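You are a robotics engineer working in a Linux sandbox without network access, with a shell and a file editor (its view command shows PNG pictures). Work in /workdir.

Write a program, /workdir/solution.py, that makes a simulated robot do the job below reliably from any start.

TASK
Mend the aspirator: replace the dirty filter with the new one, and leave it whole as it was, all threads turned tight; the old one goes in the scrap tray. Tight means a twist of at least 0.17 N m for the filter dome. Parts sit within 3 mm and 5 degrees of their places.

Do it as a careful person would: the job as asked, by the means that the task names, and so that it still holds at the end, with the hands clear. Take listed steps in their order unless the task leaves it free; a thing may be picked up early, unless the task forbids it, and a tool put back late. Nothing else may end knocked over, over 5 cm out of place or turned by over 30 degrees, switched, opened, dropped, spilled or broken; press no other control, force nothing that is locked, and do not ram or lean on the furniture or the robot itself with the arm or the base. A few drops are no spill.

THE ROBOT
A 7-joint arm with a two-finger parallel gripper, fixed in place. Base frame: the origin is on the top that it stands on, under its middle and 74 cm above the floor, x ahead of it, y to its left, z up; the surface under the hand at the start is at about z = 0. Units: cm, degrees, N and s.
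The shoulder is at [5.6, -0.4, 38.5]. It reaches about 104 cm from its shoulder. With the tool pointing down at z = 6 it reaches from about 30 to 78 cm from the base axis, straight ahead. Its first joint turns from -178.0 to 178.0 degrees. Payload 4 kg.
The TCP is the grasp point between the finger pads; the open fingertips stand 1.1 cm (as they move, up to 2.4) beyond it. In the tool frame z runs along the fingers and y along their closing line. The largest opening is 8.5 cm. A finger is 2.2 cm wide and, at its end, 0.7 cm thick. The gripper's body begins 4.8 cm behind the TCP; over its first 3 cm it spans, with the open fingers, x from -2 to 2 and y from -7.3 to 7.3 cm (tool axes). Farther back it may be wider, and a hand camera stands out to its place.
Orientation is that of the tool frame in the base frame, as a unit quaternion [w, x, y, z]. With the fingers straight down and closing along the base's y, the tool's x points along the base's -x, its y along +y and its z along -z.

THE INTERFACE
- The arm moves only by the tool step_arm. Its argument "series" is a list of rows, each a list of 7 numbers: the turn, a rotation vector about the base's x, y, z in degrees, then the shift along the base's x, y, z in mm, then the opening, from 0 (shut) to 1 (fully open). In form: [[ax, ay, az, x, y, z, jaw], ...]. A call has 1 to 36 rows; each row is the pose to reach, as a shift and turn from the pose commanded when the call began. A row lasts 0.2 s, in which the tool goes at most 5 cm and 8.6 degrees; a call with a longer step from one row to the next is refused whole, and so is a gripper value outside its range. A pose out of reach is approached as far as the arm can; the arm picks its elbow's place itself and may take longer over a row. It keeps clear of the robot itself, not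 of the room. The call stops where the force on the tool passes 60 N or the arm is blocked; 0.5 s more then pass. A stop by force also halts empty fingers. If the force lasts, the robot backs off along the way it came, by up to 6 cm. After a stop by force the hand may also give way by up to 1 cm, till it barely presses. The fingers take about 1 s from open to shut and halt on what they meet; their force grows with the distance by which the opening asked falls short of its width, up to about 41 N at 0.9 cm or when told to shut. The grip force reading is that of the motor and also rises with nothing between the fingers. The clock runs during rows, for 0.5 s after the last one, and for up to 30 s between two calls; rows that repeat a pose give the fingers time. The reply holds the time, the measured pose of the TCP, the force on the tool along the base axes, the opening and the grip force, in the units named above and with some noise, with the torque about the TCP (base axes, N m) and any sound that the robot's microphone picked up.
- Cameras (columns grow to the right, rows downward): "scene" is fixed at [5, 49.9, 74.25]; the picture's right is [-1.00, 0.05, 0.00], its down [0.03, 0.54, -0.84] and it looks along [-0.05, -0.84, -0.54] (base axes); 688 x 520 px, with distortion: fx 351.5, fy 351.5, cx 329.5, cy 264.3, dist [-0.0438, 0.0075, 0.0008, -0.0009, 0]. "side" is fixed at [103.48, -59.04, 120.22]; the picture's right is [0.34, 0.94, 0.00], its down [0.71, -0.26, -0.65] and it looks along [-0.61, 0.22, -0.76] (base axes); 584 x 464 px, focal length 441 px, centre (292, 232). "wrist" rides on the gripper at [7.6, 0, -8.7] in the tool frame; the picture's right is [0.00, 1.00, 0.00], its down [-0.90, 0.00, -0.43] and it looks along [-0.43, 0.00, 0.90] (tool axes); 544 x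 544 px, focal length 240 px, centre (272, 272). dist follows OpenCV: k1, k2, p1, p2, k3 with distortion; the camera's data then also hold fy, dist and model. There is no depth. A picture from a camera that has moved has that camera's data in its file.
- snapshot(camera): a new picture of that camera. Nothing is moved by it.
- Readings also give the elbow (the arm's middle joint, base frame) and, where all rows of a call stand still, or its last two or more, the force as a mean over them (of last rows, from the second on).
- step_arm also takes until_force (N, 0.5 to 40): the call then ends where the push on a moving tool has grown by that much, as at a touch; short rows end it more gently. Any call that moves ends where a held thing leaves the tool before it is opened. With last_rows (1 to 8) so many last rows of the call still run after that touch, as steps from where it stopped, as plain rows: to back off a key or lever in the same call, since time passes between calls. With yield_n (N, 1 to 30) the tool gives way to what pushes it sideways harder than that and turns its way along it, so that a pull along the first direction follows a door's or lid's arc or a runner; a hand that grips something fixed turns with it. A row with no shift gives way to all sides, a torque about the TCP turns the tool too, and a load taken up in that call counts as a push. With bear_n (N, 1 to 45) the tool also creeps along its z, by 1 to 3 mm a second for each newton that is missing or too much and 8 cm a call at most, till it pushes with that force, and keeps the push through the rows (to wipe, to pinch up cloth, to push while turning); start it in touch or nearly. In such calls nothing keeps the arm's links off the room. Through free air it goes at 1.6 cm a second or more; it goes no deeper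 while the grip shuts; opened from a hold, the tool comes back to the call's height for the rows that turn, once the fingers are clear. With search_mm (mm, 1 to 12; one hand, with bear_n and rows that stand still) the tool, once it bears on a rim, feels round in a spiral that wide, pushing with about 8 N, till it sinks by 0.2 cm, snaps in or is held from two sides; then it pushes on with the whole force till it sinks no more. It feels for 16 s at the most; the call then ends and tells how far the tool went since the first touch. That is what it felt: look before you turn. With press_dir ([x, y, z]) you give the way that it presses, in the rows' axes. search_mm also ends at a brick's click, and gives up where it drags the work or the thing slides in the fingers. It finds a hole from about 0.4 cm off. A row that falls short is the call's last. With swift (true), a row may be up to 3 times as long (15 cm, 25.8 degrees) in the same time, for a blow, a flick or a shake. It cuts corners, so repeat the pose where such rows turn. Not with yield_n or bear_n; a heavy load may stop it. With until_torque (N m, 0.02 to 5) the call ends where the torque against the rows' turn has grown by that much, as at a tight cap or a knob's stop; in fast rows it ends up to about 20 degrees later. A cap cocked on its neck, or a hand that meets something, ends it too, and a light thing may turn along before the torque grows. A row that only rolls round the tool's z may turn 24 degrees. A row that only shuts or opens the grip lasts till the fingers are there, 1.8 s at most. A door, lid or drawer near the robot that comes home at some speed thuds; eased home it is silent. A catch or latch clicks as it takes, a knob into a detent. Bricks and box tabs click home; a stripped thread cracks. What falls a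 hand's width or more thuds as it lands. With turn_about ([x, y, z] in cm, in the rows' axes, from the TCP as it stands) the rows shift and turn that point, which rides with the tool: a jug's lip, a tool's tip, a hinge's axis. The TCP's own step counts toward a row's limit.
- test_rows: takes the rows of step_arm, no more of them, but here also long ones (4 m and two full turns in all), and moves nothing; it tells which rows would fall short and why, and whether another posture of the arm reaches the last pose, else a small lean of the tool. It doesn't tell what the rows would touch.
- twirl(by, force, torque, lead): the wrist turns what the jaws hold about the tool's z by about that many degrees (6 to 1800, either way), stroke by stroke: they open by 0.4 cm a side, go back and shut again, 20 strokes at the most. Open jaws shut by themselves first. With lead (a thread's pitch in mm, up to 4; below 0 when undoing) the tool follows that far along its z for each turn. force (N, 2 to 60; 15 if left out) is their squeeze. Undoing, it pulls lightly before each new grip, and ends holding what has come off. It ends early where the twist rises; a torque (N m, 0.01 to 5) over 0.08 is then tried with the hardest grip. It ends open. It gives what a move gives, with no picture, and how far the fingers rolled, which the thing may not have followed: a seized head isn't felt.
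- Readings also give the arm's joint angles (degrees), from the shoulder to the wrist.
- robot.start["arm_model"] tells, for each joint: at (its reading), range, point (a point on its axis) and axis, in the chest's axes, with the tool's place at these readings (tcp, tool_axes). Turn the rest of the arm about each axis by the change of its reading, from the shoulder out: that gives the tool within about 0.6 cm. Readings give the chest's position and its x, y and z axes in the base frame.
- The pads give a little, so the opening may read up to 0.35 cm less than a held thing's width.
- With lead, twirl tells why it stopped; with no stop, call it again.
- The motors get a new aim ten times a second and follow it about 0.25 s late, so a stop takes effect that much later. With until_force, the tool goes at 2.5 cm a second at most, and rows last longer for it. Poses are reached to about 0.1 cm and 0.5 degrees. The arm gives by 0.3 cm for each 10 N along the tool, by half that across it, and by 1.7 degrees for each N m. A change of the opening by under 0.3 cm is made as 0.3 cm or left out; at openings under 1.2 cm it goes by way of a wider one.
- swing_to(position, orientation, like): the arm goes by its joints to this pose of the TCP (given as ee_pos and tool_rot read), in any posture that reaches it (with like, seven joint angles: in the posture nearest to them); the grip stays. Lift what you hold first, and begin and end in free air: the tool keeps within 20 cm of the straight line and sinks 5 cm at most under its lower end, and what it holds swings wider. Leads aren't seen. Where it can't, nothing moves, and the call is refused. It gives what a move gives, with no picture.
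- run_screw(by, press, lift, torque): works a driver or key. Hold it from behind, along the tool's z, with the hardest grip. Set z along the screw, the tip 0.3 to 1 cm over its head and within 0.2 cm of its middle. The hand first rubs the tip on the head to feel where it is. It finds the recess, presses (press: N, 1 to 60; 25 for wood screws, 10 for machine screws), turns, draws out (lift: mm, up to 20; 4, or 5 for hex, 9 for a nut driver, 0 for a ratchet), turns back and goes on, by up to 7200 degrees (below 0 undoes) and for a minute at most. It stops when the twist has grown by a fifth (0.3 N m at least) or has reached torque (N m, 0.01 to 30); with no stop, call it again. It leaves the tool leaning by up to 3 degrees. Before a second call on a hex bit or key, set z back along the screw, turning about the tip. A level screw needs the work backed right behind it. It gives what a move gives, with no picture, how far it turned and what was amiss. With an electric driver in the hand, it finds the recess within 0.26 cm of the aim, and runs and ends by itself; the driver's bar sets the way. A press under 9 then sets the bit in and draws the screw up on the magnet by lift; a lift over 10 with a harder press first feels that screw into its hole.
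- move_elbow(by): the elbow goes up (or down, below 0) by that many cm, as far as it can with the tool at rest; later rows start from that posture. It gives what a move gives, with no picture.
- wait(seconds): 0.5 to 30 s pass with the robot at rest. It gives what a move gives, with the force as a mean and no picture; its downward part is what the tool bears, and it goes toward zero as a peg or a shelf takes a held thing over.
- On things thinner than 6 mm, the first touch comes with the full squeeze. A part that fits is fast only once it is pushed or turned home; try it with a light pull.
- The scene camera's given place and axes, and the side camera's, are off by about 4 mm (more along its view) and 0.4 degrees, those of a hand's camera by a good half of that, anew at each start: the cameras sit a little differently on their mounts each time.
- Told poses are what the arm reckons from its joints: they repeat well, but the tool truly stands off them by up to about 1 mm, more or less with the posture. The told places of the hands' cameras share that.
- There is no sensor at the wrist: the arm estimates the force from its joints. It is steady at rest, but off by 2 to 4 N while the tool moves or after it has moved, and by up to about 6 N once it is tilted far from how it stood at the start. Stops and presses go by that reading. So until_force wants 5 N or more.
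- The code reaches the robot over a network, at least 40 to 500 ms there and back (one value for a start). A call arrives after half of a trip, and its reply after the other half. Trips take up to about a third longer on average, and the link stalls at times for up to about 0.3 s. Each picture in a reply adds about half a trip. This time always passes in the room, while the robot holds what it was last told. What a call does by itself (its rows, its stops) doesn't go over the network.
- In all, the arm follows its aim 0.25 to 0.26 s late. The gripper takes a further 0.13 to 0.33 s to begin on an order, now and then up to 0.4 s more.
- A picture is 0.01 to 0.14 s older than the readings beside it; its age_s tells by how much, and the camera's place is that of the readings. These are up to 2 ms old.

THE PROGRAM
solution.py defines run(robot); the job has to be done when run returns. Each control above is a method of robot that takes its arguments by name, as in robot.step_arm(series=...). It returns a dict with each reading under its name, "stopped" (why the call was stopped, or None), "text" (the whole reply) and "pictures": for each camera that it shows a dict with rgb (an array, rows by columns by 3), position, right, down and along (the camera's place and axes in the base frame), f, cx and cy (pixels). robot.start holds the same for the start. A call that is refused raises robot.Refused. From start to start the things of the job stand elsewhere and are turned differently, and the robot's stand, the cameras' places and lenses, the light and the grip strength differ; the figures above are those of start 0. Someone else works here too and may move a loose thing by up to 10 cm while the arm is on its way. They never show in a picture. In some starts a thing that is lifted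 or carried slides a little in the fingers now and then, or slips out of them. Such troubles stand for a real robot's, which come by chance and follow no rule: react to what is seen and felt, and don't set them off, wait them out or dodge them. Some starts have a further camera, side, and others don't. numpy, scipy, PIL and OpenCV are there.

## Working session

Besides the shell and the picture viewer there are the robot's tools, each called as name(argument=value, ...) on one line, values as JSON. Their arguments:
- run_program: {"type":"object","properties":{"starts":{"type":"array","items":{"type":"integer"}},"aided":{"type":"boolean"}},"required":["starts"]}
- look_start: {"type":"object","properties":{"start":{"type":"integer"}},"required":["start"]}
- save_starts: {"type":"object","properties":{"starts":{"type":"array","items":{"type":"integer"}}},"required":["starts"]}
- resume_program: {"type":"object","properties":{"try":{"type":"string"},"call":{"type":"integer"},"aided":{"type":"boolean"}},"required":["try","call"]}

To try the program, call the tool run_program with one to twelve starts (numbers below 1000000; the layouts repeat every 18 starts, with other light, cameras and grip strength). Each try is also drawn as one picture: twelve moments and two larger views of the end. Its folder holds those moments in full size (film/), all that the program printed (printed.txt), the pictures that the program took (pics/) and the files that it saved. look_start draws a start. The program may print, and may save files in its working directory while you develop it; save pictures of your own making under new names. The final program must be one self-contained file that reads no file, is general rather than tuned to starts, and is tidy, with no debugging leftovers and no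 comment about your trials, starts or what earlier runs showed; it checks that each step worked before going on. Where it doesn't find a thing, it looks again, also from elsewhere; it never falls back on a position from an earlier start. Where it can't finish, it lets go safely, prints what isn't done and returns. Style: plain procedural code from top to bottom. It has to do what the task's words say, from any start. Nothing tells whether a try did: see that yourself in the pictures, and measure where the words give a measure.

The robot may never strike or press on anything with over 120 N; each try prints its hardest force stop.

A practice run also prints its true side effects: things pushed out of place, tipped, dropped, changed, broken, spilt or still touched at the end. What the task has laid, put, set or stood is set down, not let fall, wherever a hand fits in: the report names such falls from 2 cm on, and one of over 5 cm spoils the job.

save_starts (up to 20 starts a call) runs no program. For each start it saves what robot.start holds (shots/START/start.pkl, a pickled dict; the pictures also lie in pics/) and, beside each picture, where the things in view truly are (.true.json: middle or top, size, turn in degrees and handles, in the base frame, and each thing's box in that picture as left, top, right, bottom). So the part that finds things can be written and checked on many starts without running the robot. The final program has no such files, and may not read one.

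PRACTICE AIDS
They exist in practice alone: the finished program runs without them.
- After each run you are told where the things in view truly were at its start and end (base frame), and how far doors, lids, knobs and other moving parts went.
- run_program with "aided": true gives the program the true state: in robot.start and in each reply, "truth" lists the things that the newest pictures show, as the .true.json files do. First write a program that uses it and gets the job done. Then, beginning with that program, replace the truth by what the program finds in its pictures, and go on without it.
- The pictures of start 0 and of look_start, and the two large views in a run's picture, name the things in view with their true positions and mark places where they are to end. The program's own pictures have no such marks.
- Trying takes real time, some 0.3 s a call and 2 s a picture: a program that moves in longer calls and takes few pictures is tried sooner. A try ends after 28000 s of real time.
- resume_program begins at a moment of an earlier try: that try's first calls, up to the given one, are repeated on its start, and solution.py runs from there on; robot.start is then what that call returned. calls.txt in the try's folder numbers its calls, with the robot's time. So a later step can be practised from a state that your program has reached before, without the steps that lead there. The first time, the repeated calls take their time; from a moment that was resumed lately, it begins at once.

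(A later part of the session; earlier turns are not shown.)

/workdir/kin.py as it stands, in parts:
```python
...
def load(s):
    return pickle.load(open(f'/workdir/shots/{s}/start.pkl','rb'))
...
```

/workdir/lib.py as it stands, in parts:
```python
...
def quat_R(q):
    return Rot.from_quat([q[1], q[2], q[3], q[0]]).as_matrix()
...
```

View /workdir/b.png

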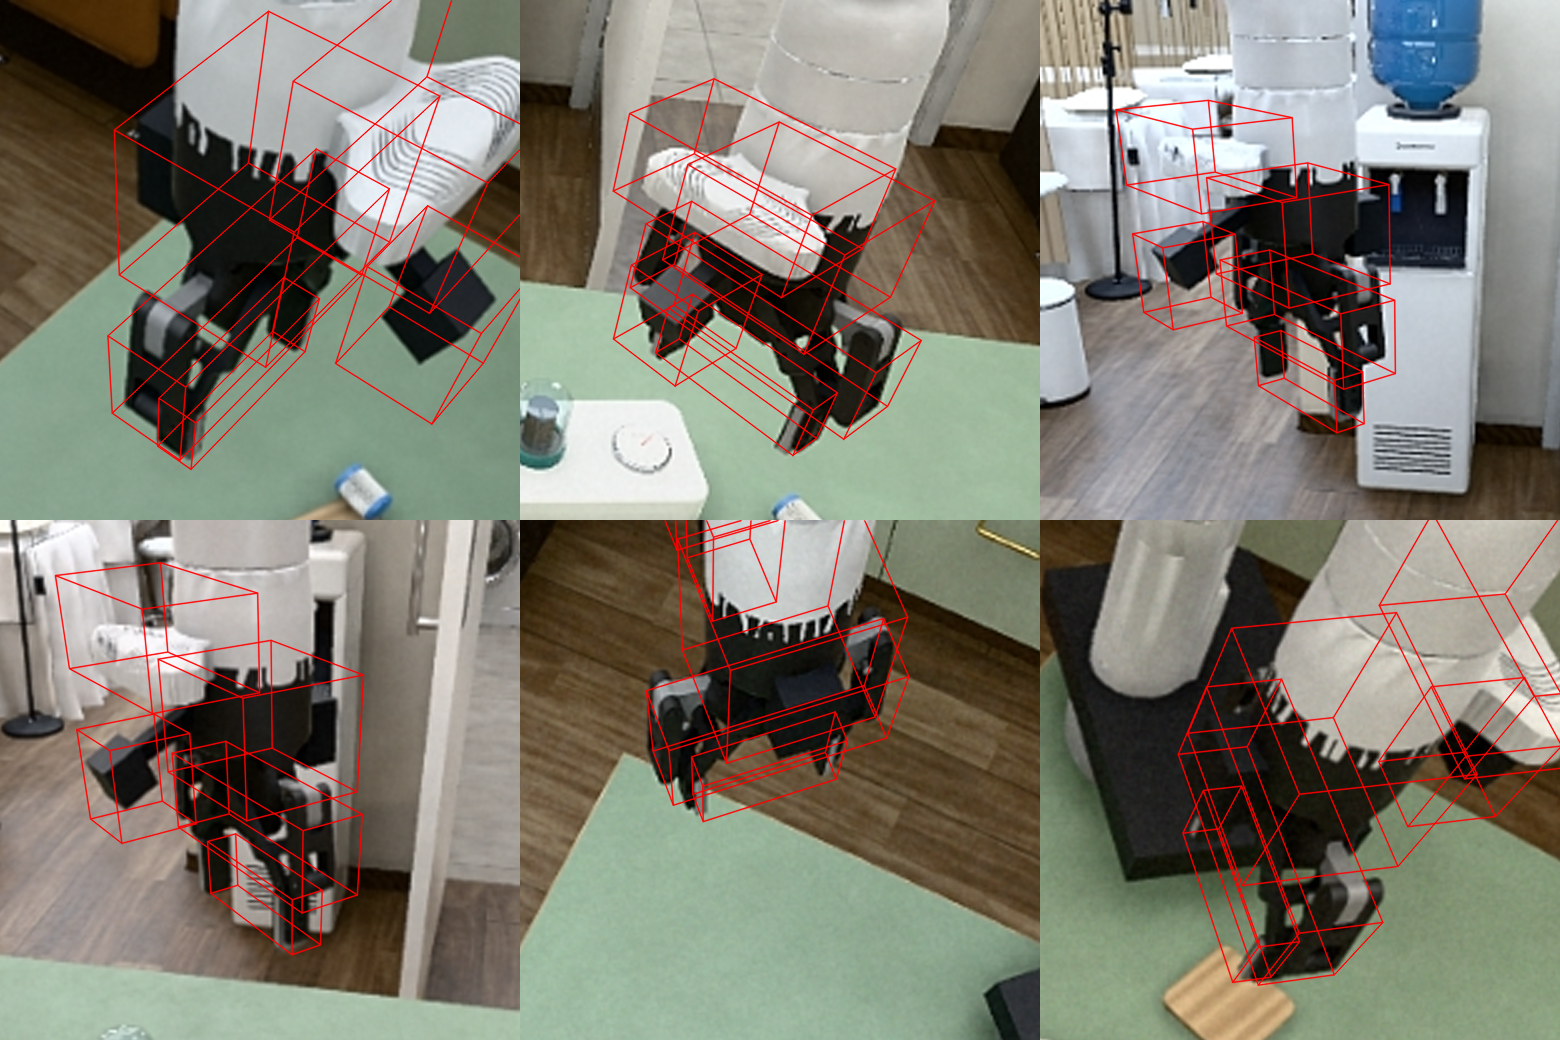

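```bash
cd /workdir; python3 - <<'E'
from geo import *
from lib import quat_R
np.set_printoptions(precision=3,suppress=True,linewidth=200)
ims=[]
for s in range(18):
    d=pickle.load(open(f'shots/{s}/start.pkl','rb')); c=d['pictures']['wrist']
    R=quat_R(d['tool_rot']); p=np.array(d['ee_pos'])
    g=c['rgb'].max(2)
    print(s,R.T@(c['position']-p),R.T@c['along'],R.T@c['right'],c['f'],c['cx'],c['cy'],c.get('dist'))
    im=cv2.resize(c['rgb'][290:390,120:424],None,fx=2,fy=2,interpolation=cv2.INTER_CUBIC).copy()
    cv2.line(im,(0,34),(608,34),(255,0,0)); cv2.line(im,(134,0),(134,200),(255,0,0)); cv2.line(im,(474,0),(474,200),(255,0,0))
    ims.append(im)
Image.fromarray(np.vstack([np.hstack(ims[i:i+3]) for i in range(0,18,3)])).save('b.png')
E
```

```text
0 [ 7.65 -0.06 -8.55] [-0.432 -0.     0.902] [0.002 1.    0.001] 239.7 272.0 272.0 None
1 [ 7.643 -0.075 -8.565] [-0.429 -0.001  0.903] [-0.002  1.     0.   ] 239.7 272.0 272.0 None
2 [ 7.627 -0.043 -8.565] [-0.43  -0.002  0.903] [-0.001  1.     0.002] 239.7 272.0 272.0 None
3 [ 7.663 -0.06  -8.565] [-0.429 -0.001  0.903] [0.    1.    0.001] 239.7 272.0 272.0 None
4 [ 7.636 -0.043 -8.571] [-0.429 -0.001  0.903] [0.    1.    0.001] 239.7 272.0 272.0 None
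5 [ 7.613 -0.06  -8.565] [-0.43   0.     0.903] [0. 1. 0.] 239.7 272.0 272.0 None
6 [ 7.62 -0.04 -8.54] [-0.432  0.001  0.902] [ 0.002  1.    -0.   ] 239.7 272.0 272.0 None
7 [ 7.64  -0.063 -8.58 ] [-0.429 -0.001  0.903] [-0.     1.     0.001] 239.7 272.0 272.0 None
8 [ 7.633 -0.04  -8.565] [-0.43  -0.001  0.903] [-0.002  1.    -0.   ] 239.7 272.0 272.0 None
9 [ 7.667 -0.07  -8.535] [-0.43  -0.001  0.903] [-0.001  1.     0.   ] 239.7 272.0 272.0 None
10 [ 7.65  -0.072 -8.55 ] [-0.43  -0.     0.903] [0. 1. 0.] 239.7 272.0 272.0 None
11 [ 7.64 -0.09 -8.55] [-0.429  0.002  0.903] [ 0.     1.    -0.002] 239.7 272.0 272.0 None
12 [ 7.63  -0.038 -8.6  ] [-0.431  0.     0.902] [0. 1. 0.] 239.7 272.0 272.0 None
13 [ 7.603 -0.053 -8.575] [-0.43  -0.002  0.903] [-0.001  1.     0.002] 239.7 272.0 272.0 None
14 [ 7.63 -0.05 -8.55] [-0.43   0.     0.903] [-0.001  1.    -0.001] 239.7 272.0 272.0 None
15 [ 7.65  -0.068 -8.56 ] [-0.43  -0.002  0.903] [-0.002  1.     0.001] 239.7 272.0 272.0 None
16 [ 7.65  -0.068 -8.55 ] [-0.43  -0.001  0.903] [0.001 1.    0.001] 239.7 272.0 272.0 None
17 [ 7.63 -0.07 -8.55] [-0.429 -0.001  0.903] [-0.002  1.     0.   ] 239.7 272.0 272.0 None
```

View /workdir/b.png

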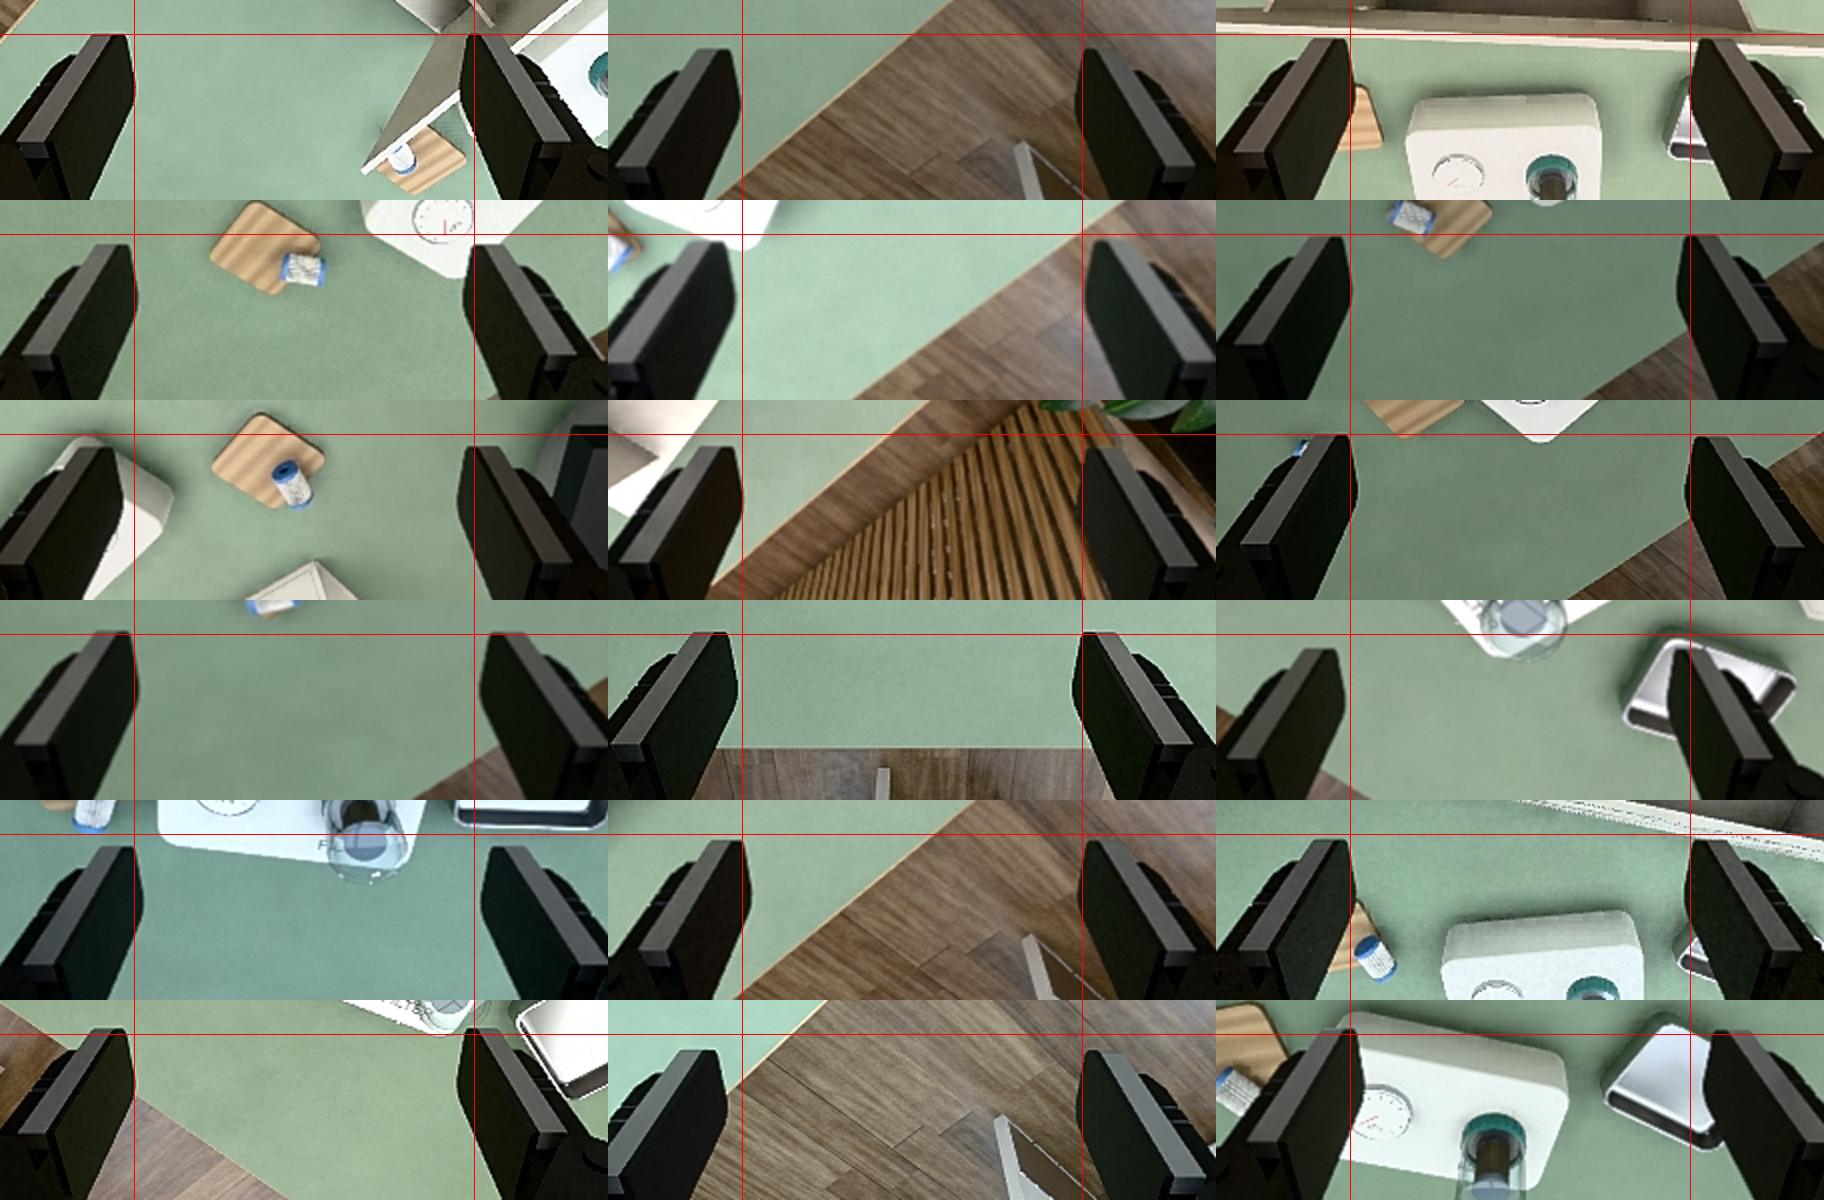

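```bash
mkdir -p /workdir/src; cd /workdir; cat > src/00_head.py <<'E'
"""Replace the aspirator's dirty filter with the new one and screw the dome back on."""
import itertools

import cv2
import numpy as np
from scipy.optimize import least_squares, minimize
from scipy.spatial.transform import Rotation

# Lengths are in cm, angles in degrees, forces in N.
UP = np.array([0.0, 0.0, 1.0])
FINGERS_DOWN = np.diag([1.0, -1.0, -1.0])
SHOULDER = np.array([6.0, 0.0, 38.5])
UPPER_ARM, FOREARM, HAND = 42.1, 31.4, 31.0
FULL_OPENING = 8.5

HOUSING = dict(half=(10.0, 6.0), top=5.8, seat=(4.8, 0.0))
TRAY = dict(half=(6.5, 5.0), top=2.8, floor=0.4)
LEAFLET = dict(half=(21.0, 9.65), top=26.5, slope=0.577)

# The three round parts. A part's axis points from its open end to its closed end.
PARTS = {
    "new filter": dict(radius=1.4, half=2.1, opening=4.6, hold=1.7),
    "dirty filter": dict(radius=1.4, half=2.1, opening=4.6, hold=1.7),
    "filter dome": dict(radius=2.6, half=3.3, opening=7.6, hold=0.9),
}
SEATED_Z = 9.1
THREAD_PITCH_MM = 4.0
TIGHT_NM = 0.3

state = {}


class Stuck(Exception):
    """The job cannot be carried on."""


class Slipped(Exception):
    """The held part has left the fingers."""

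E
cat > src/10_motion.py <<'E'

# ---------------------------------------------------------------- geometry

def wrap(angle):
    return (angle + 180.0) % 360.0 - 180.0


def unit(vector):
    return vector / np.linalg.norm(vector)


def level(heading):
    return np.array([np.cos(np.radians(heading)), np.sin(np.radians(heading)), 0.0])


def heading_of(vector):
    return float(np.degrees(np.arctan2(vector[1], vector[0])))


def bearing(point):
    return heading_of(point[:2] - SHOULDER[:2])


def tool_axes(heading, lean=0.0, roll=0.0):
    """The camera's side faces the heading; a positive lean raises the camera."""
    return Rotation.from_euler("ZXY", [heading, roll, -lean], degrees=True).as_matrix() @ FINGERS_DOWN


def tool_angles(axes):
    heading, roll, pitch = Rotation.from_matrix(axes @ FINGERS_DOWN).as_euler("ZXY", degrees=True)
    return np.array([heading, -pitch, roll])


def to_world(place, points):
    """Points given in the frame of a place (x, y, yaw) on the table."""
    return np.asarray(points, float) @ np.array([level(place[2]), level(place[2] + 90), UP]) + [place[0], place[1], 0]


def to_local(place, points):
    return (points - [place[0], place[1], 0]) @ np.array([level(place[2]), level(place[2] + 90), UP]).T


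def seat():
    return to_world(state["housing"], [*state["seat offset"], SEATED_Z])


def fingertip(opening):
    """How far the fingertips stand beyond the TCP."""
    return np.sqrt(5.7 ** 2 - (opening / 2 - 0.63) ** 2) - 3.3


def posture(tcp, axes):
    """Elbow, wrist and the three wrist joints' angles with the elbow up; None if out of reach."""
    wrist = tcp - HAND * axes[:, 2]
    span = np.linalg.norm(wrist - SHOULDER)
    if not 27.0 < span < UPPER_ARM + FOREARM - 0.7:
        return None
    outward, sideways = level(bearing(wrist)), level(bearing(wrist) + 90)
    rise = np.arcsin((wrist - SHOULDER)[2] / span)
    rise += np.arccos((UPPER_ARM ** 2 + span ** 2 - FOREARM ** 2) / (2 * UPPER_ARM * span))
    elbow = SHOULDER + UPPER_ARM * (np.cos(rise) * outward + np.sin(rise) * UP)
    forearm = unit(wrist - elbow)
    hinge = unit(np.cross(forearm, axes[:, 2]) + 1e-9 * sideways)
    hinge *= np.sign(hinge @ sideways)
    swivel = np.degrees(np.arccos(min(1.0, hinge @ sideways)))
    bend = np.degrees(np.arctan2(np.cross(forearm, axes[:, 2]) @ hinge, forearm @ axes[:, 2]))
    spin = np.degrees(np.arctan2(hinge @ axes[:, 0], -hinge @ axes[:, 1]))
    return elbow, wrist, (swivel, bend, spin)


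def hand_spheres(opening):
    """Spheres (x, y, z, radius) in the tool frame that cover the hand and its cameras."""
    pad, tip = opening / 2 + 0.4, fingertip(opening) - 0.4
    groups = [((-0.7, 0.7), (-pad, pad), (tip, tip - 1.2, tip - 2.4), 0.4),
              ((-0.7, 0.7), (-pad - 1.1, pad + 1.1), (tip - 4.6,), 1.3),
              ((0,), (-5.3, -2.7, 0, 2.7, 5.3), (-6.6,), 2.1),
              ((0,), (-1.5, 1.5), (-11.5,), 4.2),
              ((-3.8,), (0,), (-10.5,), 1.8),
              ((7.8,), (0,), (-9.9,), 2.4),
              ((6.2,), (-3, 0, 3), (-15.5,), 2.3),
              ((0,), (0,), (-16, -21, -26), 4.8)]
    return np.array([(*centre, radius) for *grid, radius in groups for centre in itertools.product(*grid)])


def box_distance(points, place, half, top):
    local = to_local(place, points)
    excess = np.c_[np.abs(local[:, :2]) - half, local[:, 2] - top]
    return np.linalg.norm(np.maximum(excess, 0), axis=1) + np.minimum(excess.max(axis=1), 0)


def obstacle_distance(points, but=()):
    """Distance of each point from the nearest thing that stands on the table."""
    gaps = [box_distance(points, (0, 0, 0), (17.0, 17.0), 14.0)]
    if "housing" in state and "housing" not in but:
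        gaps.append(box_distance(points, state["housing"], HOUSING["half"], HOUSING["top"]))
        gaps.append(box_distance(points, state["housing"], (7.6, 2.8), HOUSING["top"] + 1.2))
        gaps.append(box_distance(points, (*seat()[:2], 0), (0.5, 0.5), 8.5))
        gaps.append(box_distance(points, (*to_world(state["housing"], [6.3, -6.6, 0])[:2], 0), (0.8, 0.8), 4.0))
    if "tray" in state and "tray" not in but:
        gaps.append(box_distance(points, state["tray"], TRAY["half"], TRAY["top"]))
    if "leaflet" in state:
        local = to_local(state["leaflet"], points)
        face = (LEAFLET["slope"] * local[:, 2] - local[:, 1] - LEAFLET["half"][1]) / np.hypot(1, LEAFLET["slope"])
        gaps.append(np.maximum(box_distance(points, state["leaflet"], LEAFLET["half"], LEAFLET["top"]), face) - 0.7)
    for name, (centre, axis) in state["parts"].items():
        if name not in but and name != state["held"]:
            along = (points - centre) @ axis
            across = np.linalg.norm(points - centre - np.outer(along, axis), axis=1)
            gaps.append(np.maximum(np.abs(along) - PARTS[name]["half"], across - PARTS[name]["radius"]))
    return np.min(gaps, axis=0)


def clearance(tcp, axes, opening, but=()):
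    """Smallest gap between the arm, with what it holds, and the things around; -inf if out of reach."""
    arm = posture(tcp, axes)
    if arm is None or abs(arm[2][1]) > 112:
        return -np.inf
    spheres = hand_spheres(opening)
    if state["held"]:
        part, (centre, axis) = PARTS[state["held"]], state["in hand"]
        ends = [(*(centre + side * (part["half"] - 0.6 * part["radius"]) * axis), 1.15 * part["radius"])
                for side in (-1, 1)]
        spheres = np.vstack([spheres, ends])
    links = np.vstack([np.linspace(arm[0], arm[1], 5), np.linspace(arm[0], SHOULDER, 5)[1:4]])
    points = np.vstack([spheres[:, :3] @ axes.T + tcp, links])
    radii = np.r_[spheres[:, 3], np.full(len(links), 5.8)]
    return float((obstacle_distance(points, but) - radii).min())


def wrist_at_ease(tcp, axes):
    """Whether the wrist takes this pose well away from its joints' ends."""
    arm = posture(tcp, axes)
    return arm is not None and arm[2][0] < 65 and abs(arm[2][2]) < 158


# ---------------------------------------------------------------- motion

def note(reply):
    w, x, y, z = reply["tool_rot"]
    state.update(reply=reply, tcp=np.array(reply["ee_pos"], float),
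                 axes=Rotation.from_quat([x, y, z, w]).as_matrix())
    if state["held"] and reply["grip_width"] < 2 * PARTS[state["held"]]["radius"] - 0.7:
        state["held"] = None
        raise Slipped()
    return reply


def send(poses, **options):
    """Run through poses (tcp, axes) in calls of up to 36 rows; returns the last reply."""
    tcp, axes = state["tcp"], state["axes"]
    for first in range(0, len(poses), 36):
        batch = poses[first:first + 36]
        rows = [[*Rotation.from_matrix(a @ axes.T).as_rotvec(degrees=True), *(10 * (p - tcp)),
                 state["opening"] / FULL_OPENING] for p, a in batch]
        reply = note(state["robot"].step_arm(series=np.round(rows, 4).tolist(), **options))
        if reply["stopped"] or np.linalg.norm(state["tcp"] - batch[-1][0]) > 2.0:
            break
        tcp, axes = batch[-1]
    return reply


def line(start, goal, step=3.5):
    """Poses on the straight way from one pose to another."""
    turn = Rotation.from_matrix(goal[1] @ start[1].T).as_rotvec(degrees=True)
    count = int(np.ceil(max(np.linalg.norm(goal[0] - start[0]) / step, np.linalg.norm(turn) / 7.5, 1)))
    return [(start[0] + k * (goal[0] - start[0]), Rotation.from_rotvec(k * turn, degrees=True).as_matrix() @ start[1])
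            for k in np.arange(1, count + 1) / count]


def arc(start, goal):
    """Poses on the way round the arm's base, with the wrist turned the way that its last joint allows."""
    ends = []
    for tcp, axes in (start, goal):
        heading, lean, roll = tool_angles(axes)
        ends.append([bearing(tcp), np.linalg.norm(tcp[:2] - SHOULDER[:2]), tcp[2],
                     wrap(heading - bearing(tcp)), lean, roll])
    first, last = np.array(ends)
    first[3] += 360 * round((state["reply"]["joint angles"][6] - first[3]) / 360)
    last[0] = first[0] + wrap(last[0] - first[0])
    change = last - first
    length = np.linalg.norm([np.radians(change[0]) * max(first[1], last[1]), change[1], change[2]])
    turn = np.hypot(change[0] + change[3], abs(change[4]) + abs(change[5]))
    count = int(np.ceil(max(length / 3.5, turn / 7.5, 1)))
    poses = []
    for azimuth, radius, z, spin, lean, roll in np.linspace(first, last, count + 1)[1:]:
        poses.append((SHOULDER * [1, 1, 0] + radius * level(azimuth) + z * UP, tool_axes(azimuth + spin, lean, roll)))
    return poses


def here():
    return state["tcp"], state["axes"]


def shift(tcp, axes=None, step=3.5, **options):
    return send(line(here(), (tcp, state["axes"] if axes is None else axes), step), **options)


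def settle(tcp, axes):
    """Take out what a move has left of its error."""
    for _ in range(3):
        if np.linalg.norm(state["tcp"] - tcp) < 0.05:
            break
        send(line(here(), (tcp, axes)) + [(tcp, axes)])


def route(tcp, axes, but=()):
    """The lowest way up, across and down to a pose that keeps clear of everything."""
    opening = max(state["opening"], state["reply"]["grip_width"])
    best = None
    for lift in (0, 3, 6, 10, 15, 20, 26, 32):
        z = max(state["tcp"][2], tcp[2]) + lift
        rise, drop = (np.r_[state["tcp"][:2], z], state["axes"]), (np.r_[tcp[:2], z], axes)
        across = arc(rise, drop)
        gaps = [clearance(*pose, opening, but) for pose in [rise] + across]
        margin = min(np.array(gaps) + np.r_[1.0, np.zeros(len(across))])
        way = (line(here(), rise) if z > state["tcp"][2] + 0.3 else []) + across
        way += line(drop, (tcp, axes)) if z > tcp[2] else []
        if margin > 2.0:
            return way
        if best is None or margin > best[0]:
            best = margin, way
    if best[0] < 0.3:
        raise Stuck("there is no free way for the arm")
    return best[1]


def travel(tcp, axes, but=()):
    """Go to a pose through free air, and make sure of having got there."""
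    for _ in range(3):
        send(route(tcp, axes, but))
        if state["reply"]["elbow"][2] < posture(tcp, axes)[0][2] - 1.5:
            note(state["robot"].move_elbow(by=30))
        turn = Rotation.from_matrix(axes @ state["axes"].T).magnitude()
        if np.linalg.norm(state["tcp"] - tcp) < 0.6 and np.degrees(turn) < 3:
            return
    raise Stuck("the arm does not get to where it has to go")


def set_opening(opening):
    state["opening"] = min(opening, FULL_OPENING)
    return send([here()] * 2)


def close_on(name):
    """Shut the fingers with their full force; tells whether they found the part's width."""
    width = 2 * PARTS[name]["radius"]
    return abs(set_opening(width - 1.2)["grip_width"] - width) < 0.4


def let_go():
    name, state["held"] = state["held"], None
    if name:
        centre, axis = state["in hand"]
        state["parts"][name] = state["tcp"] + state["axes"] @ centre, state["axes"] @ axis
        set_opening(PARTS[name]["opening"])


def lower_to_touch(distance, force=5.0):
    """Go down slowly by at most this far; tells whether something was touched."""
    return bool(shift(state["tcp"] - distance * UP, step=0.12, until_force=force)["stopped"])

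E
cat > src/dbg_pre.py <<'E'

import json as _json
LOG = []
def brief(r):
    return ' | '.join(l for l in r['text'].split('\n') if not l.startswith(('chest', 'elbow', 'joints allow', 'tool_rot')))
class Spy:
    def __init__(self, robot):
        self.r = robot; self.start = robot.start; self.Refused = robot.Refused; self.n = 0; self.k = 0
    def __getattr__(self, name):
        f = getattr(self.r, name)
        def g(**kw):
            import inspect
            who = '<'.join(s.function for s in inspect.stack()[1:7] if s.function not in ('send', 'note', 'g', 'run', '<module>', '<listcomp>'))
            self.n += 1
            try:
                r = f(**kw)
            except Exception as e:
                print(self.n, name, who, 'REFUSED', e); raise
            opts = {k: v for k, v in kw.items() if k != 'series'}
            if name == 'snapshot':
                self.k += 1
                pic = r['pictures'][kw['camera']]
                import pickle
                with open('snap_%03d.pkl' % self.k, 'wb') as fh:
                    pickle.dump(dict(pic={k: v for k, v in pic.items() if k != 'rgb'}, png=cv2.imencode('.png', pic['rgb'])[1], who=who, truth=r.get('truth'), cam=kw['camera'], ee=r.get('ee_pos'), rot=r.get('tool_rot'), grip=r.get('grip_width'), held=state.get('held'), call=self.n), fh)
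                print(self.n, 'SNAP', self.k, who, [(t['name'][:7], t.get('centre'), t['yaw'], t.get('tilt')) for t in r.get('truth', []) if t['name'] in ('aspirator', 'new filter', 'dirty filter', 'filter dome')])
            else:
                print(self.n, name, who, len(kw.get('series', [])), opts or '', brief(r))
            return r
        return g
E
cat > src/exp_a.py <<'E'

def truth_now():
    T = {}
    for cam in ('wrist',):
        r = state['robot'].snapshot(camera=cam)
    for t in r['truth']:
        if 'centre' in t or t['name'] not in T: T[t['name']] = t
    return T

def run(robot):
    robot = Spy(robot)
    state.update(robot=robot, held=None, parts={}, opening=FULL_OPENING)
    note(robot.start)
    state['housing'] = (*to_world((59.4, -15.1, 141), [0, 0.6, 0])[:2], 141)
    state['seat offset'] = to_local(state['housing'], np.array([55.3, -12.5, 0]))[:2]
    state['tray'] = (41.4, -1.0, 115); state['leaflet'] = (32.7, -22.1, 140)
    state['parts'] = {'filter dome': (np.array([66.1, 0, 3.3]), UP), 'dirty filter': (np.array([41.4, -1, 2.5]), UP)}
    nf = np.array([70.0, -31.7, 2.3])
    R = tool_axes(-154, -22)
    g = nf + 0.3 * level(-154) - 1.5 * R[:, 2]
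    print(posture(g, R), clearance(g, R, 4.6))
    state['opening'] = 4.6
    way = route(g - 4 * R[:, 2], R)
    rows = [[*Rotation.from_matrix(a @ state['axes'].T).as_rotvec(degrees=True), *(10 * (p - state['tcp'])), 0.5] for p, a in way]
    r = robot.r.test_rows(series=np.round(rows, 3).tolist()[:36]); print(r)
    travel(g - 4 * R[:, 2], R); truth_now()
    shift(g, step=1); print(close_on('new filter'))
    state['held'] = 'new filter'; state['in hand'] = (R.T @ (nf - g), R.T @ level(-154))
    spot = np.array([62, 16, 0.])
    travel(spot + 14 * UP, tool_axes(bearing(spot)))
    R = tool_axes(bearing(spot), 68)
    travel(spot + 3.1 * UP - R @ state['in hand'][0], R); truth_now()
    lower_to_touch(2.0); let_go(); shift(state['tcp'] + 8 * UP)
    travel(spot + 12 * UP, tool_axes(bearing(spot)))
    c = np.array(truth_now()['new filter']['centre'])
    R = tool_axes(bearing(spot))
    travel(c + 6 * UP, R); shift(c + 1.7 * UP, step=1); settle(c + 1.7 * UP, R); close_on('new filter'); truth_now()
    state['held'] = 'new filter'; state['in hand'] = (R.T @ (c - state['tcp']), R.T @ UP)
    R = tool_axes(bearing(seat()))
    travel(seat() + 5 * UP, R); truth_now()
    note(robot.move_elbow(by=30))
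    note(robot.wait(seconds=0.5))
E
cat src/00_head.py src/10_motion.py src/dbg_pre.py src/exp_a.py > solution.py
```

```text
(no output)
```

resume_program(try="runs/005_start0", call=66, aided=true)

```text
start 0: the program crashed; ended at 203 s after 7 calls; force stops 0; side effects: none; picture: runs/008_start0/film.png
truly, at the start (base frame, cm): aspirator middle [59.4, -15.1, 4.2], turned 141.0 degrees; new filter middle [70.0, -31.7, 2.3], turned -154.0 degrees; filter dome middle [55.3, -12.5, 9.1], turned 141.0 degrees; dirty filter middle [55.3, -12.5, 9.1], turned 141.0 degrees; scrap tray top [41.4, -1.0, 0.4], turned 115.0 degrees; filter leaflet middle [32.7, -22.1, 13.3], turned 140.0 degrees
truly, at the end (base frame, cm): aspirator middle [59.4, -15.1, 4.2], turned 141.0 degrees; new filter middle [57.2, 14.9, 1.4], turned -77.0 degrees; filter dome middle [66.1, 0.0, 3.3], turned 143.0 degrees; dirty filter middle [41.3, -1.1, 2.5], turned 152.0 degrees; scrap tray top [41.4, -1.0, 0.4], turned 115.0 degrees; scrap tray middle [41.4, -1.0, 1.4], turned 115.0 degrees
 {'name': 'filter board', 'centre': [73.1, -28.7, 0.5], 'size': [9.0, 9.0, 0.9], 'yaw': 136.0, 'tilt': 0, 'foot_top_z': [0.0, 0.9]}], 'pictures': {}}
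1 step_arm travel<_run_code<_run_module_as_main 31  time: 188.6 | ee_pos: [67.88, -32.75, 7.48] | force: [-0.7, 1.1, 0.5] | moment: [-0.22, -0.07, -0.14] | grip_width: 4.64 | grasp_force: 0.1 | joint angles: [-29.6, 67.3, 16.0, 60.3, -45.5, 51.1, -90.5]
2 SNAP 1 truth_now<_run_code<_run_module_as_main [('aspirat', [59.4, -15.1, 4.2], 141.0, 0), ('new fil', [70.0, -31.7, 2.3], -154.0, 90), ('filter ', [66.1, 0.0, 3.3], 143.0, 0), ('dirty f', [41.3, -1.1, 2.5], 152.0, 0)]
3 step_arm shift<_run_code<_run_module_as_main 5  time: 190.9 | ee_pos: [69.24, -31.97, 3.59] | force: [-1.9, 1.1, 1.6] | moment: [-0.19, -0.23, -0.12] | grip_width: 4.61 | grasp_force: 0.0 | joint angles: [-28.8, 71.9, 15.4, 57.3, -46.3, 49.1, -90.9]
4 step_arm set_opening<close_on<_run_code 2  time: 192.9 | ee_pos: [69.23, -32.0, 3.64] | force: [-2.1, 1.3, 2.0] | mean force: [-2.04, 1.16, 1.75] | moment: [-0.2, -0.25, -0.13] | grip_width: 2.75 | grasp_force: 41.1 | joint angles: [-28.8, 71.8, 15.4, 57.4, -46.3, 49.1, -90.9]
True
5 step_arm travel<_run_code<_run_module_as_main 26  time: 199.1 | ee_pos: [62.0, 15.93, 13.99] | force: [-0.3, 0.0, -1.1] | moment: [0.06, -0.03, -0.01] | grip_width: 2.75 | grasp_force: 40.9 | joint angles: [14.1, 52.7, -3.2, 74.9, 3.1, 52.7, -2.0]
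6 step_arm travel<_run_code<_run_module_as_main 13  time: 203.0 | ee_pos: [60.68, 15.6, 4.03] | force: [-2.9, 1.4, 1.4] | moment: [-0.16, -0.04, -0.22] | grip_width: 1.6 | grasp_force: 0.2 | joint angles: [17.1, 82.6, 1.8, 123.0, -0.1, -93.9, -2.0] | heard: thud | stopped in row 13: the held thing left the tool; the commanded pose is now the measured one
Traceback (most recent call last):
  File "solution.py", line 362, in run
    travel(spot + 3.1 * UP - R @ state['in hand'][0], R); truth_now()
    ~~~~~~^^^^^^^^^^^^^^^^^^^^^^^^^^^^^^^^^^^^^^^^^^^^^^
  File "solution.py", line 269, in travel
    send(route(tcp, axes, but))
    ~~~~^^^^^^^^^^^^^^^^^^^^^^^
  File "solution.py", line 194, in send
    reply = note(state["robot"].step_arm(series=np.round(rows, 4).tolist(), **options))
  File "solution.py", line 183, in note
    raise Slipped()
<run_path>.Slipped
```

```bash
cd /workdir; head -2 runs/008_start0/printed.txt | cut -c1-500; ls runs/008_start0 runs/008_start0/film; tail -9 runs/008_start0/calls.txt
```

```text
(array([ 38.63579586, -22.97927443,  51.88909165]), array([ 58.78780107, -37.16855481,  32.43347527]), (np.float64(28.05117292205243), np.float64(44.24477494517311), np.float64(-99.8242280328521))) 2.6287951046551457
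{'stopped': None, 'text': 'would fall short: row 25, 26, 27, 28, 29, 30, 31 (row 25: joint 7 at its end (1 is at the shoulder); short by 0.1 cm and 47.0 degrees; another posture of the arm reaches the last pose)', 'would fall short': 'row 25, 26, 27, 28, 29, 30, 31 (row 25: joint 7 at its end (1 is at the shoulder); short by 0.1 cm and 47.0 degrees; another posture of the arm reaches the last pose)', 'truth': [{'name': 'aspirator', 'centre': [59.4, -15.1, 4.2], 'size': [20.0, 13.2, 8.4], 'yaw': 
runs/008_start0:
calls.txt
film
film.png
pics
printed.txt
snap_001.pkl
solution.py

runs/008_start0/film:
00_179s.png
01_179s.png
02_189s.png
03_189s.png
04_189s.png
05_189s.png
06_199s.png
07_199s.png
08_199s.png
09_199s.png
10_203s.png
11_203s.png
65 178.7 s snapshot
66 181.3 s step_arm
67 181.6 s test_rows
68 188.6 s step_arm
69 189.0 s snapshot
70 190.9 s step_arm
71 192.9 s step_arm
72 199.1 s step_arm
73 203.0 s step_arm
```

View /workdir/runs/008_start0/film.png

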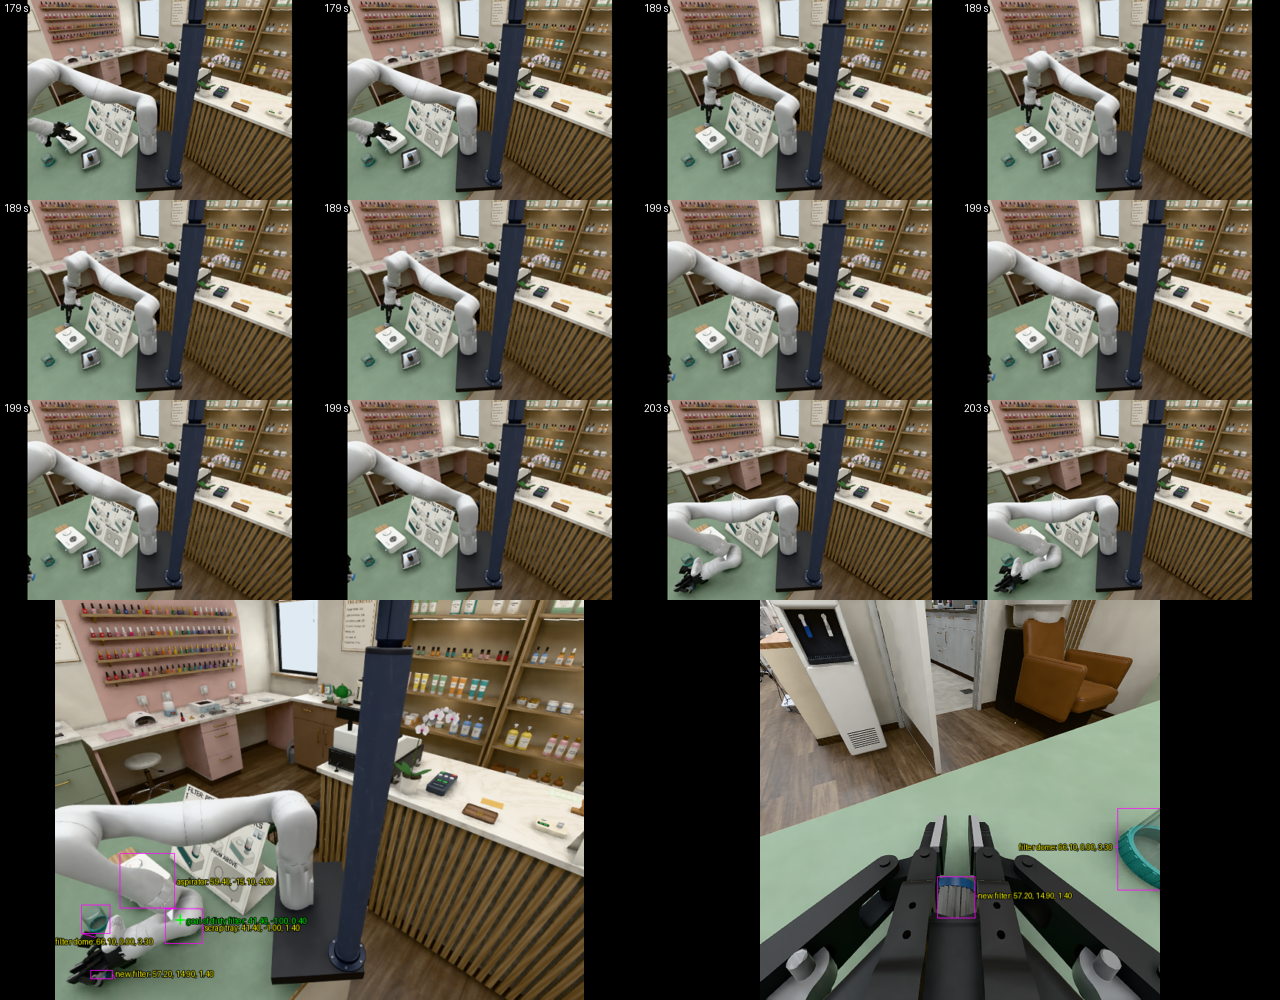

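```bash
cd /workdir; sed -i "s/'run', '<module>'/'run', '_run_code', '_run_module_as_main', 'run_path', '<module>'/" src/dbg_pre.py; cat > src/exp_b.py <<'E'

def truth_now():
    T = {}
    r = state['robot'].snapshot(camera='wrist')
    for t in r['truth']:
        if 'centre' in t or t['name'] not in T: T[t['name']] = t
    if 'new filter' in T: print('      IN HAND', np.round(state['axes'].T @ (T['new filter']['centre'] - state['tcp']), 2), T['new filter']['tilt'], np.round(tool_angles(state['axes'])))
    return T

def run(robot):
    robot = Spy(robot)
    state.update(robot=robot, held=None, parts={}, opening=1.6)
    note(robot.start)
    state['housing'] = (*to_world((59.4, -15.1, 141), [0, 0.6, 0])[:2], 141)
    state['seat offset'] = to_local(state['housing'], np.array([55.3, -12.5, 0]))[:2]
    state['tray'] = (41.4, -1.0, 115); state['leaflet'] = (32.7, -22.1, 140)
    state['parts'] = {'filter dome': (np.array([66.1, 0, 3.3]), UP), 'dirty filter': (np.array([41.4, -1, 2.5]), UP)}
    nf = np.array([70.0, -31.7, 2.3]); R = state['axes']; g = state['tcp']
    state['held'] = 'new filter'; state['in hand'] = (R.T @ (nf - g), R.T @ level(-154))
    spot = np.array([62, 16, 0.])
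    truth_now()
    travel(spot + 14 * UP, tool_axes(bearing(spot))); truth_now()
    for k in range(3):
        for lean in (20, 45, 68, 0):
            travel(spot + (8 + 3 * k) * UP, tool_axes(bearing(spot), lean)); truth_now()
    R = tool_axes(bearing(spot), 68)
    travel(spot + 3.1 * UP - R @ state['in hand'][0], R); truth_now()
    lower_to_touch(2.0); let_go(); shift(state['tcp'] + 8 * UP)
    travel(spot + 12 * UP, tool_axes(bearing(spot)))
    c = np.array(truth_now()['new filter']['centre'])
    R = tool_axes(bearing(spot))
    travel(c + 6 * UP, R); shift(c + 1.7 * UP, step=1); settle(c + 1.7 * UP, R); close_on('new filter'); truth_now()
    state['held'] = 'new filter'; state['in hand'] = (R.T @ (c - state['tcp']), R.T @ UP)
    R = tool_axes(bearing(seat()))
    travel(seat() + 5 * UP, R); truth_now()
    note(robot.move_elbow(by=30))
    note(robot.wait(seconds=0.5))
E
cat src/00_head.py src/10_motion.py src/dbg_pre.py src/exp_b.py > solution.py
```

```text
(no output)
```

resume_program(try="runs/008_start0", call=71, aided=true)

```text
start 0: the program ran to its end; ended at 261 s after 44 calls; force stops 0; side effects: peel filter is still touched; picture: runs/009_start0/film.png
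truly, at the start (base frame, cm): aspirator middle [59.4, -15.1, 4.2], turned 141.0 degrees; new filter middle [70.0, -31.7, 2.3], turned -154.0 degrees; filter dome middle [55.3, -12.5, 9.1], turned 141.0 degrees; dirty filter middle [55.3, -12.5, 9.1], turned 141.0 degrees; scrap tray top [41.4, -1.0, 0.4], turned 115.0 degrees; filter leaflet middle [32.7, -22.1, 13.3], turned 140.0 degrees
truly, at the end (base frame, cm): aspirator middle [59.4, -15.1, 4.2], turned 141.0 degrees; new filter middle [55.2, -12.6, 12.5], turned 166.0 degrees; filter dome middle [66.1, 0.0, 3.3], turned 143.0 degrees; dirty filter middle [41.3, -1.1, 2.5], turned 152.0 degrees; scrap tray top [41.4, -1.0, 0.4], turned 115.0 degrees; scrap tray middle [41.4, -1.0, 1.4], turned 115.0 degrees; filter leaflet middle [32.7, -22.1, 13.3], turned 140.0 degrees; filter board middle [73.1, -28.7, 0.5], turned 136.0 degrees
43.0, 0), ('dirty f', [41.3, -1.1, 2.5], 152.0, 0)]
      IN HAND [-0.08  0.06  9.83] 0 [16. -0. -0.]
35 step_arm travel 3  time: 248.1 | ee_pos: [62.09, 15.86, 8.14] | force: [-0.9, 0.7, 1.4] | moment: [0.0, -0.09, -0.15] | grip_width: 4.64 | grasp_force: 0.2 | joint angles: [12.8, 58.0, -5.2, 76.3, 5.8, 45.8, -3.6]
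36 step_arm shift 5  time: 249.9 | ee_pos: [61.96, 15.92, 3.77] | force: [-0.8, -0.1, 0.1] | moment: [0.04, -0.08, -0.17] | grip_width: 4.64 | grasp_force: 0.1 | joint angles: [13.1, 62.2, -4.7, 76.3, 6.0, 41.5, -3.9]
37 step_arm settle 2  time: 251.1 | ee_pos: [61.95, 15.92, 3.78] | force: [-0.6, -0.9, -0.4] | moment: [0.18, -0.04, -0.16] | grip_width: 4.64 | grasp_force: 0.0 | joint angles: [13.4, 62.6, -4.5, 75.3, 6.1, 42.8, -4.0]
38 step_arm settle 2  time: 252.2 | ee_pos: [62.03, 15.93, 3.78] | force: [-1.1, -0.5, -0.5] | moment: [0.18, -0.12, -0.14] | grip_width: 4.64 | grasp_force: 0.0 | joint angles: [13.1, 62.3, -4.8, 76.0, 6.0, 41.7, -3.8]
39 step_arm set_opening<close_on 2  time: 254.3 | ee_pos: [62.03, 15.92, 3.78] | force: [-1.2, -0.6, -0.6] | mean force: [-1.24, -0.62, -0.64] | moment: [0.17, -0.1, -0.14] | grip_width: 2.81 | grasp_force: 41.0 | joint angles: [13.1, 62.3, -4.8, 76.0, 6.0, 41.7, -3.8]
40 SNAP 17 truth_now [('aspirat', [59.4, -15.1, 4.2], 141.0, 0), ('new fil', [62.0, 15.9, 2.1], -164.0, 0), ('filter ', [66.1, 0.0, 3.3], 143.0, 0), ('dirty f', [41.3, -1.1, 2.5], 152.0, 0)]
      IN HAND [-0.04  0.02  1.68] 0 [16.  0.  0.]
41 step_arm travel 14  time: 258.4 | ee_pos: [55.28, -12.62, 14.14] | force: [0.7, 0.5, -1.4] | moment: [-0.12, 0.21, -0.11] | grip_width: 2.81 | grasp_force: 41.0 | joint angles: [-14.4, 44.9, -0.2, 92.7, 0.8, 42.5, -0.6]
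42 SNAP 18 truth_now [('aspirat', [59.4, -15.1, 4.2], 141.0, 0), ('new fil', [55.2, -12.6, 12.4], 166.0, 1), ('filter ', [66.1, 0.0, 3.3], 143.0, 0), ('dirty f', [41.3, -1.1, 2.5], 152.0, 0)]
      IN HAND [-0.08 -0.01  1.74] 1 [-14.  -0.  -0.]
43 move_elbow  0 {'by': 30} time: 259.9 | ee_pos: [55.29, -12.57, 14.15] | force: [0.6, 0.4, -1.3] | moment: [-0.14, 0.2, -0.1] | grip_width: 2.81 | grasp_force: 40.2 | joint angles: [-14.4, 44.9, -0.2, 92.7, 0.8, 42.5, -0.6] | out of reach, approached as far as the arm can: row 1
44 wait  0 {'seconds': 0.5} time: 261.2 | ee_pos: [55.29, -12.57, 14.15] | force: [0.6, 0.4, -1.2] | mean force: [0.56, 0.41, -1.32] | moment: [-0.11, 0.21, -0.11] | grip_width: 2.81 | grasp_force: 41.4 | joint angles: [-14.4, 44.9, -0.2, 92.7, 0.8, 42.5, -0.6]
```

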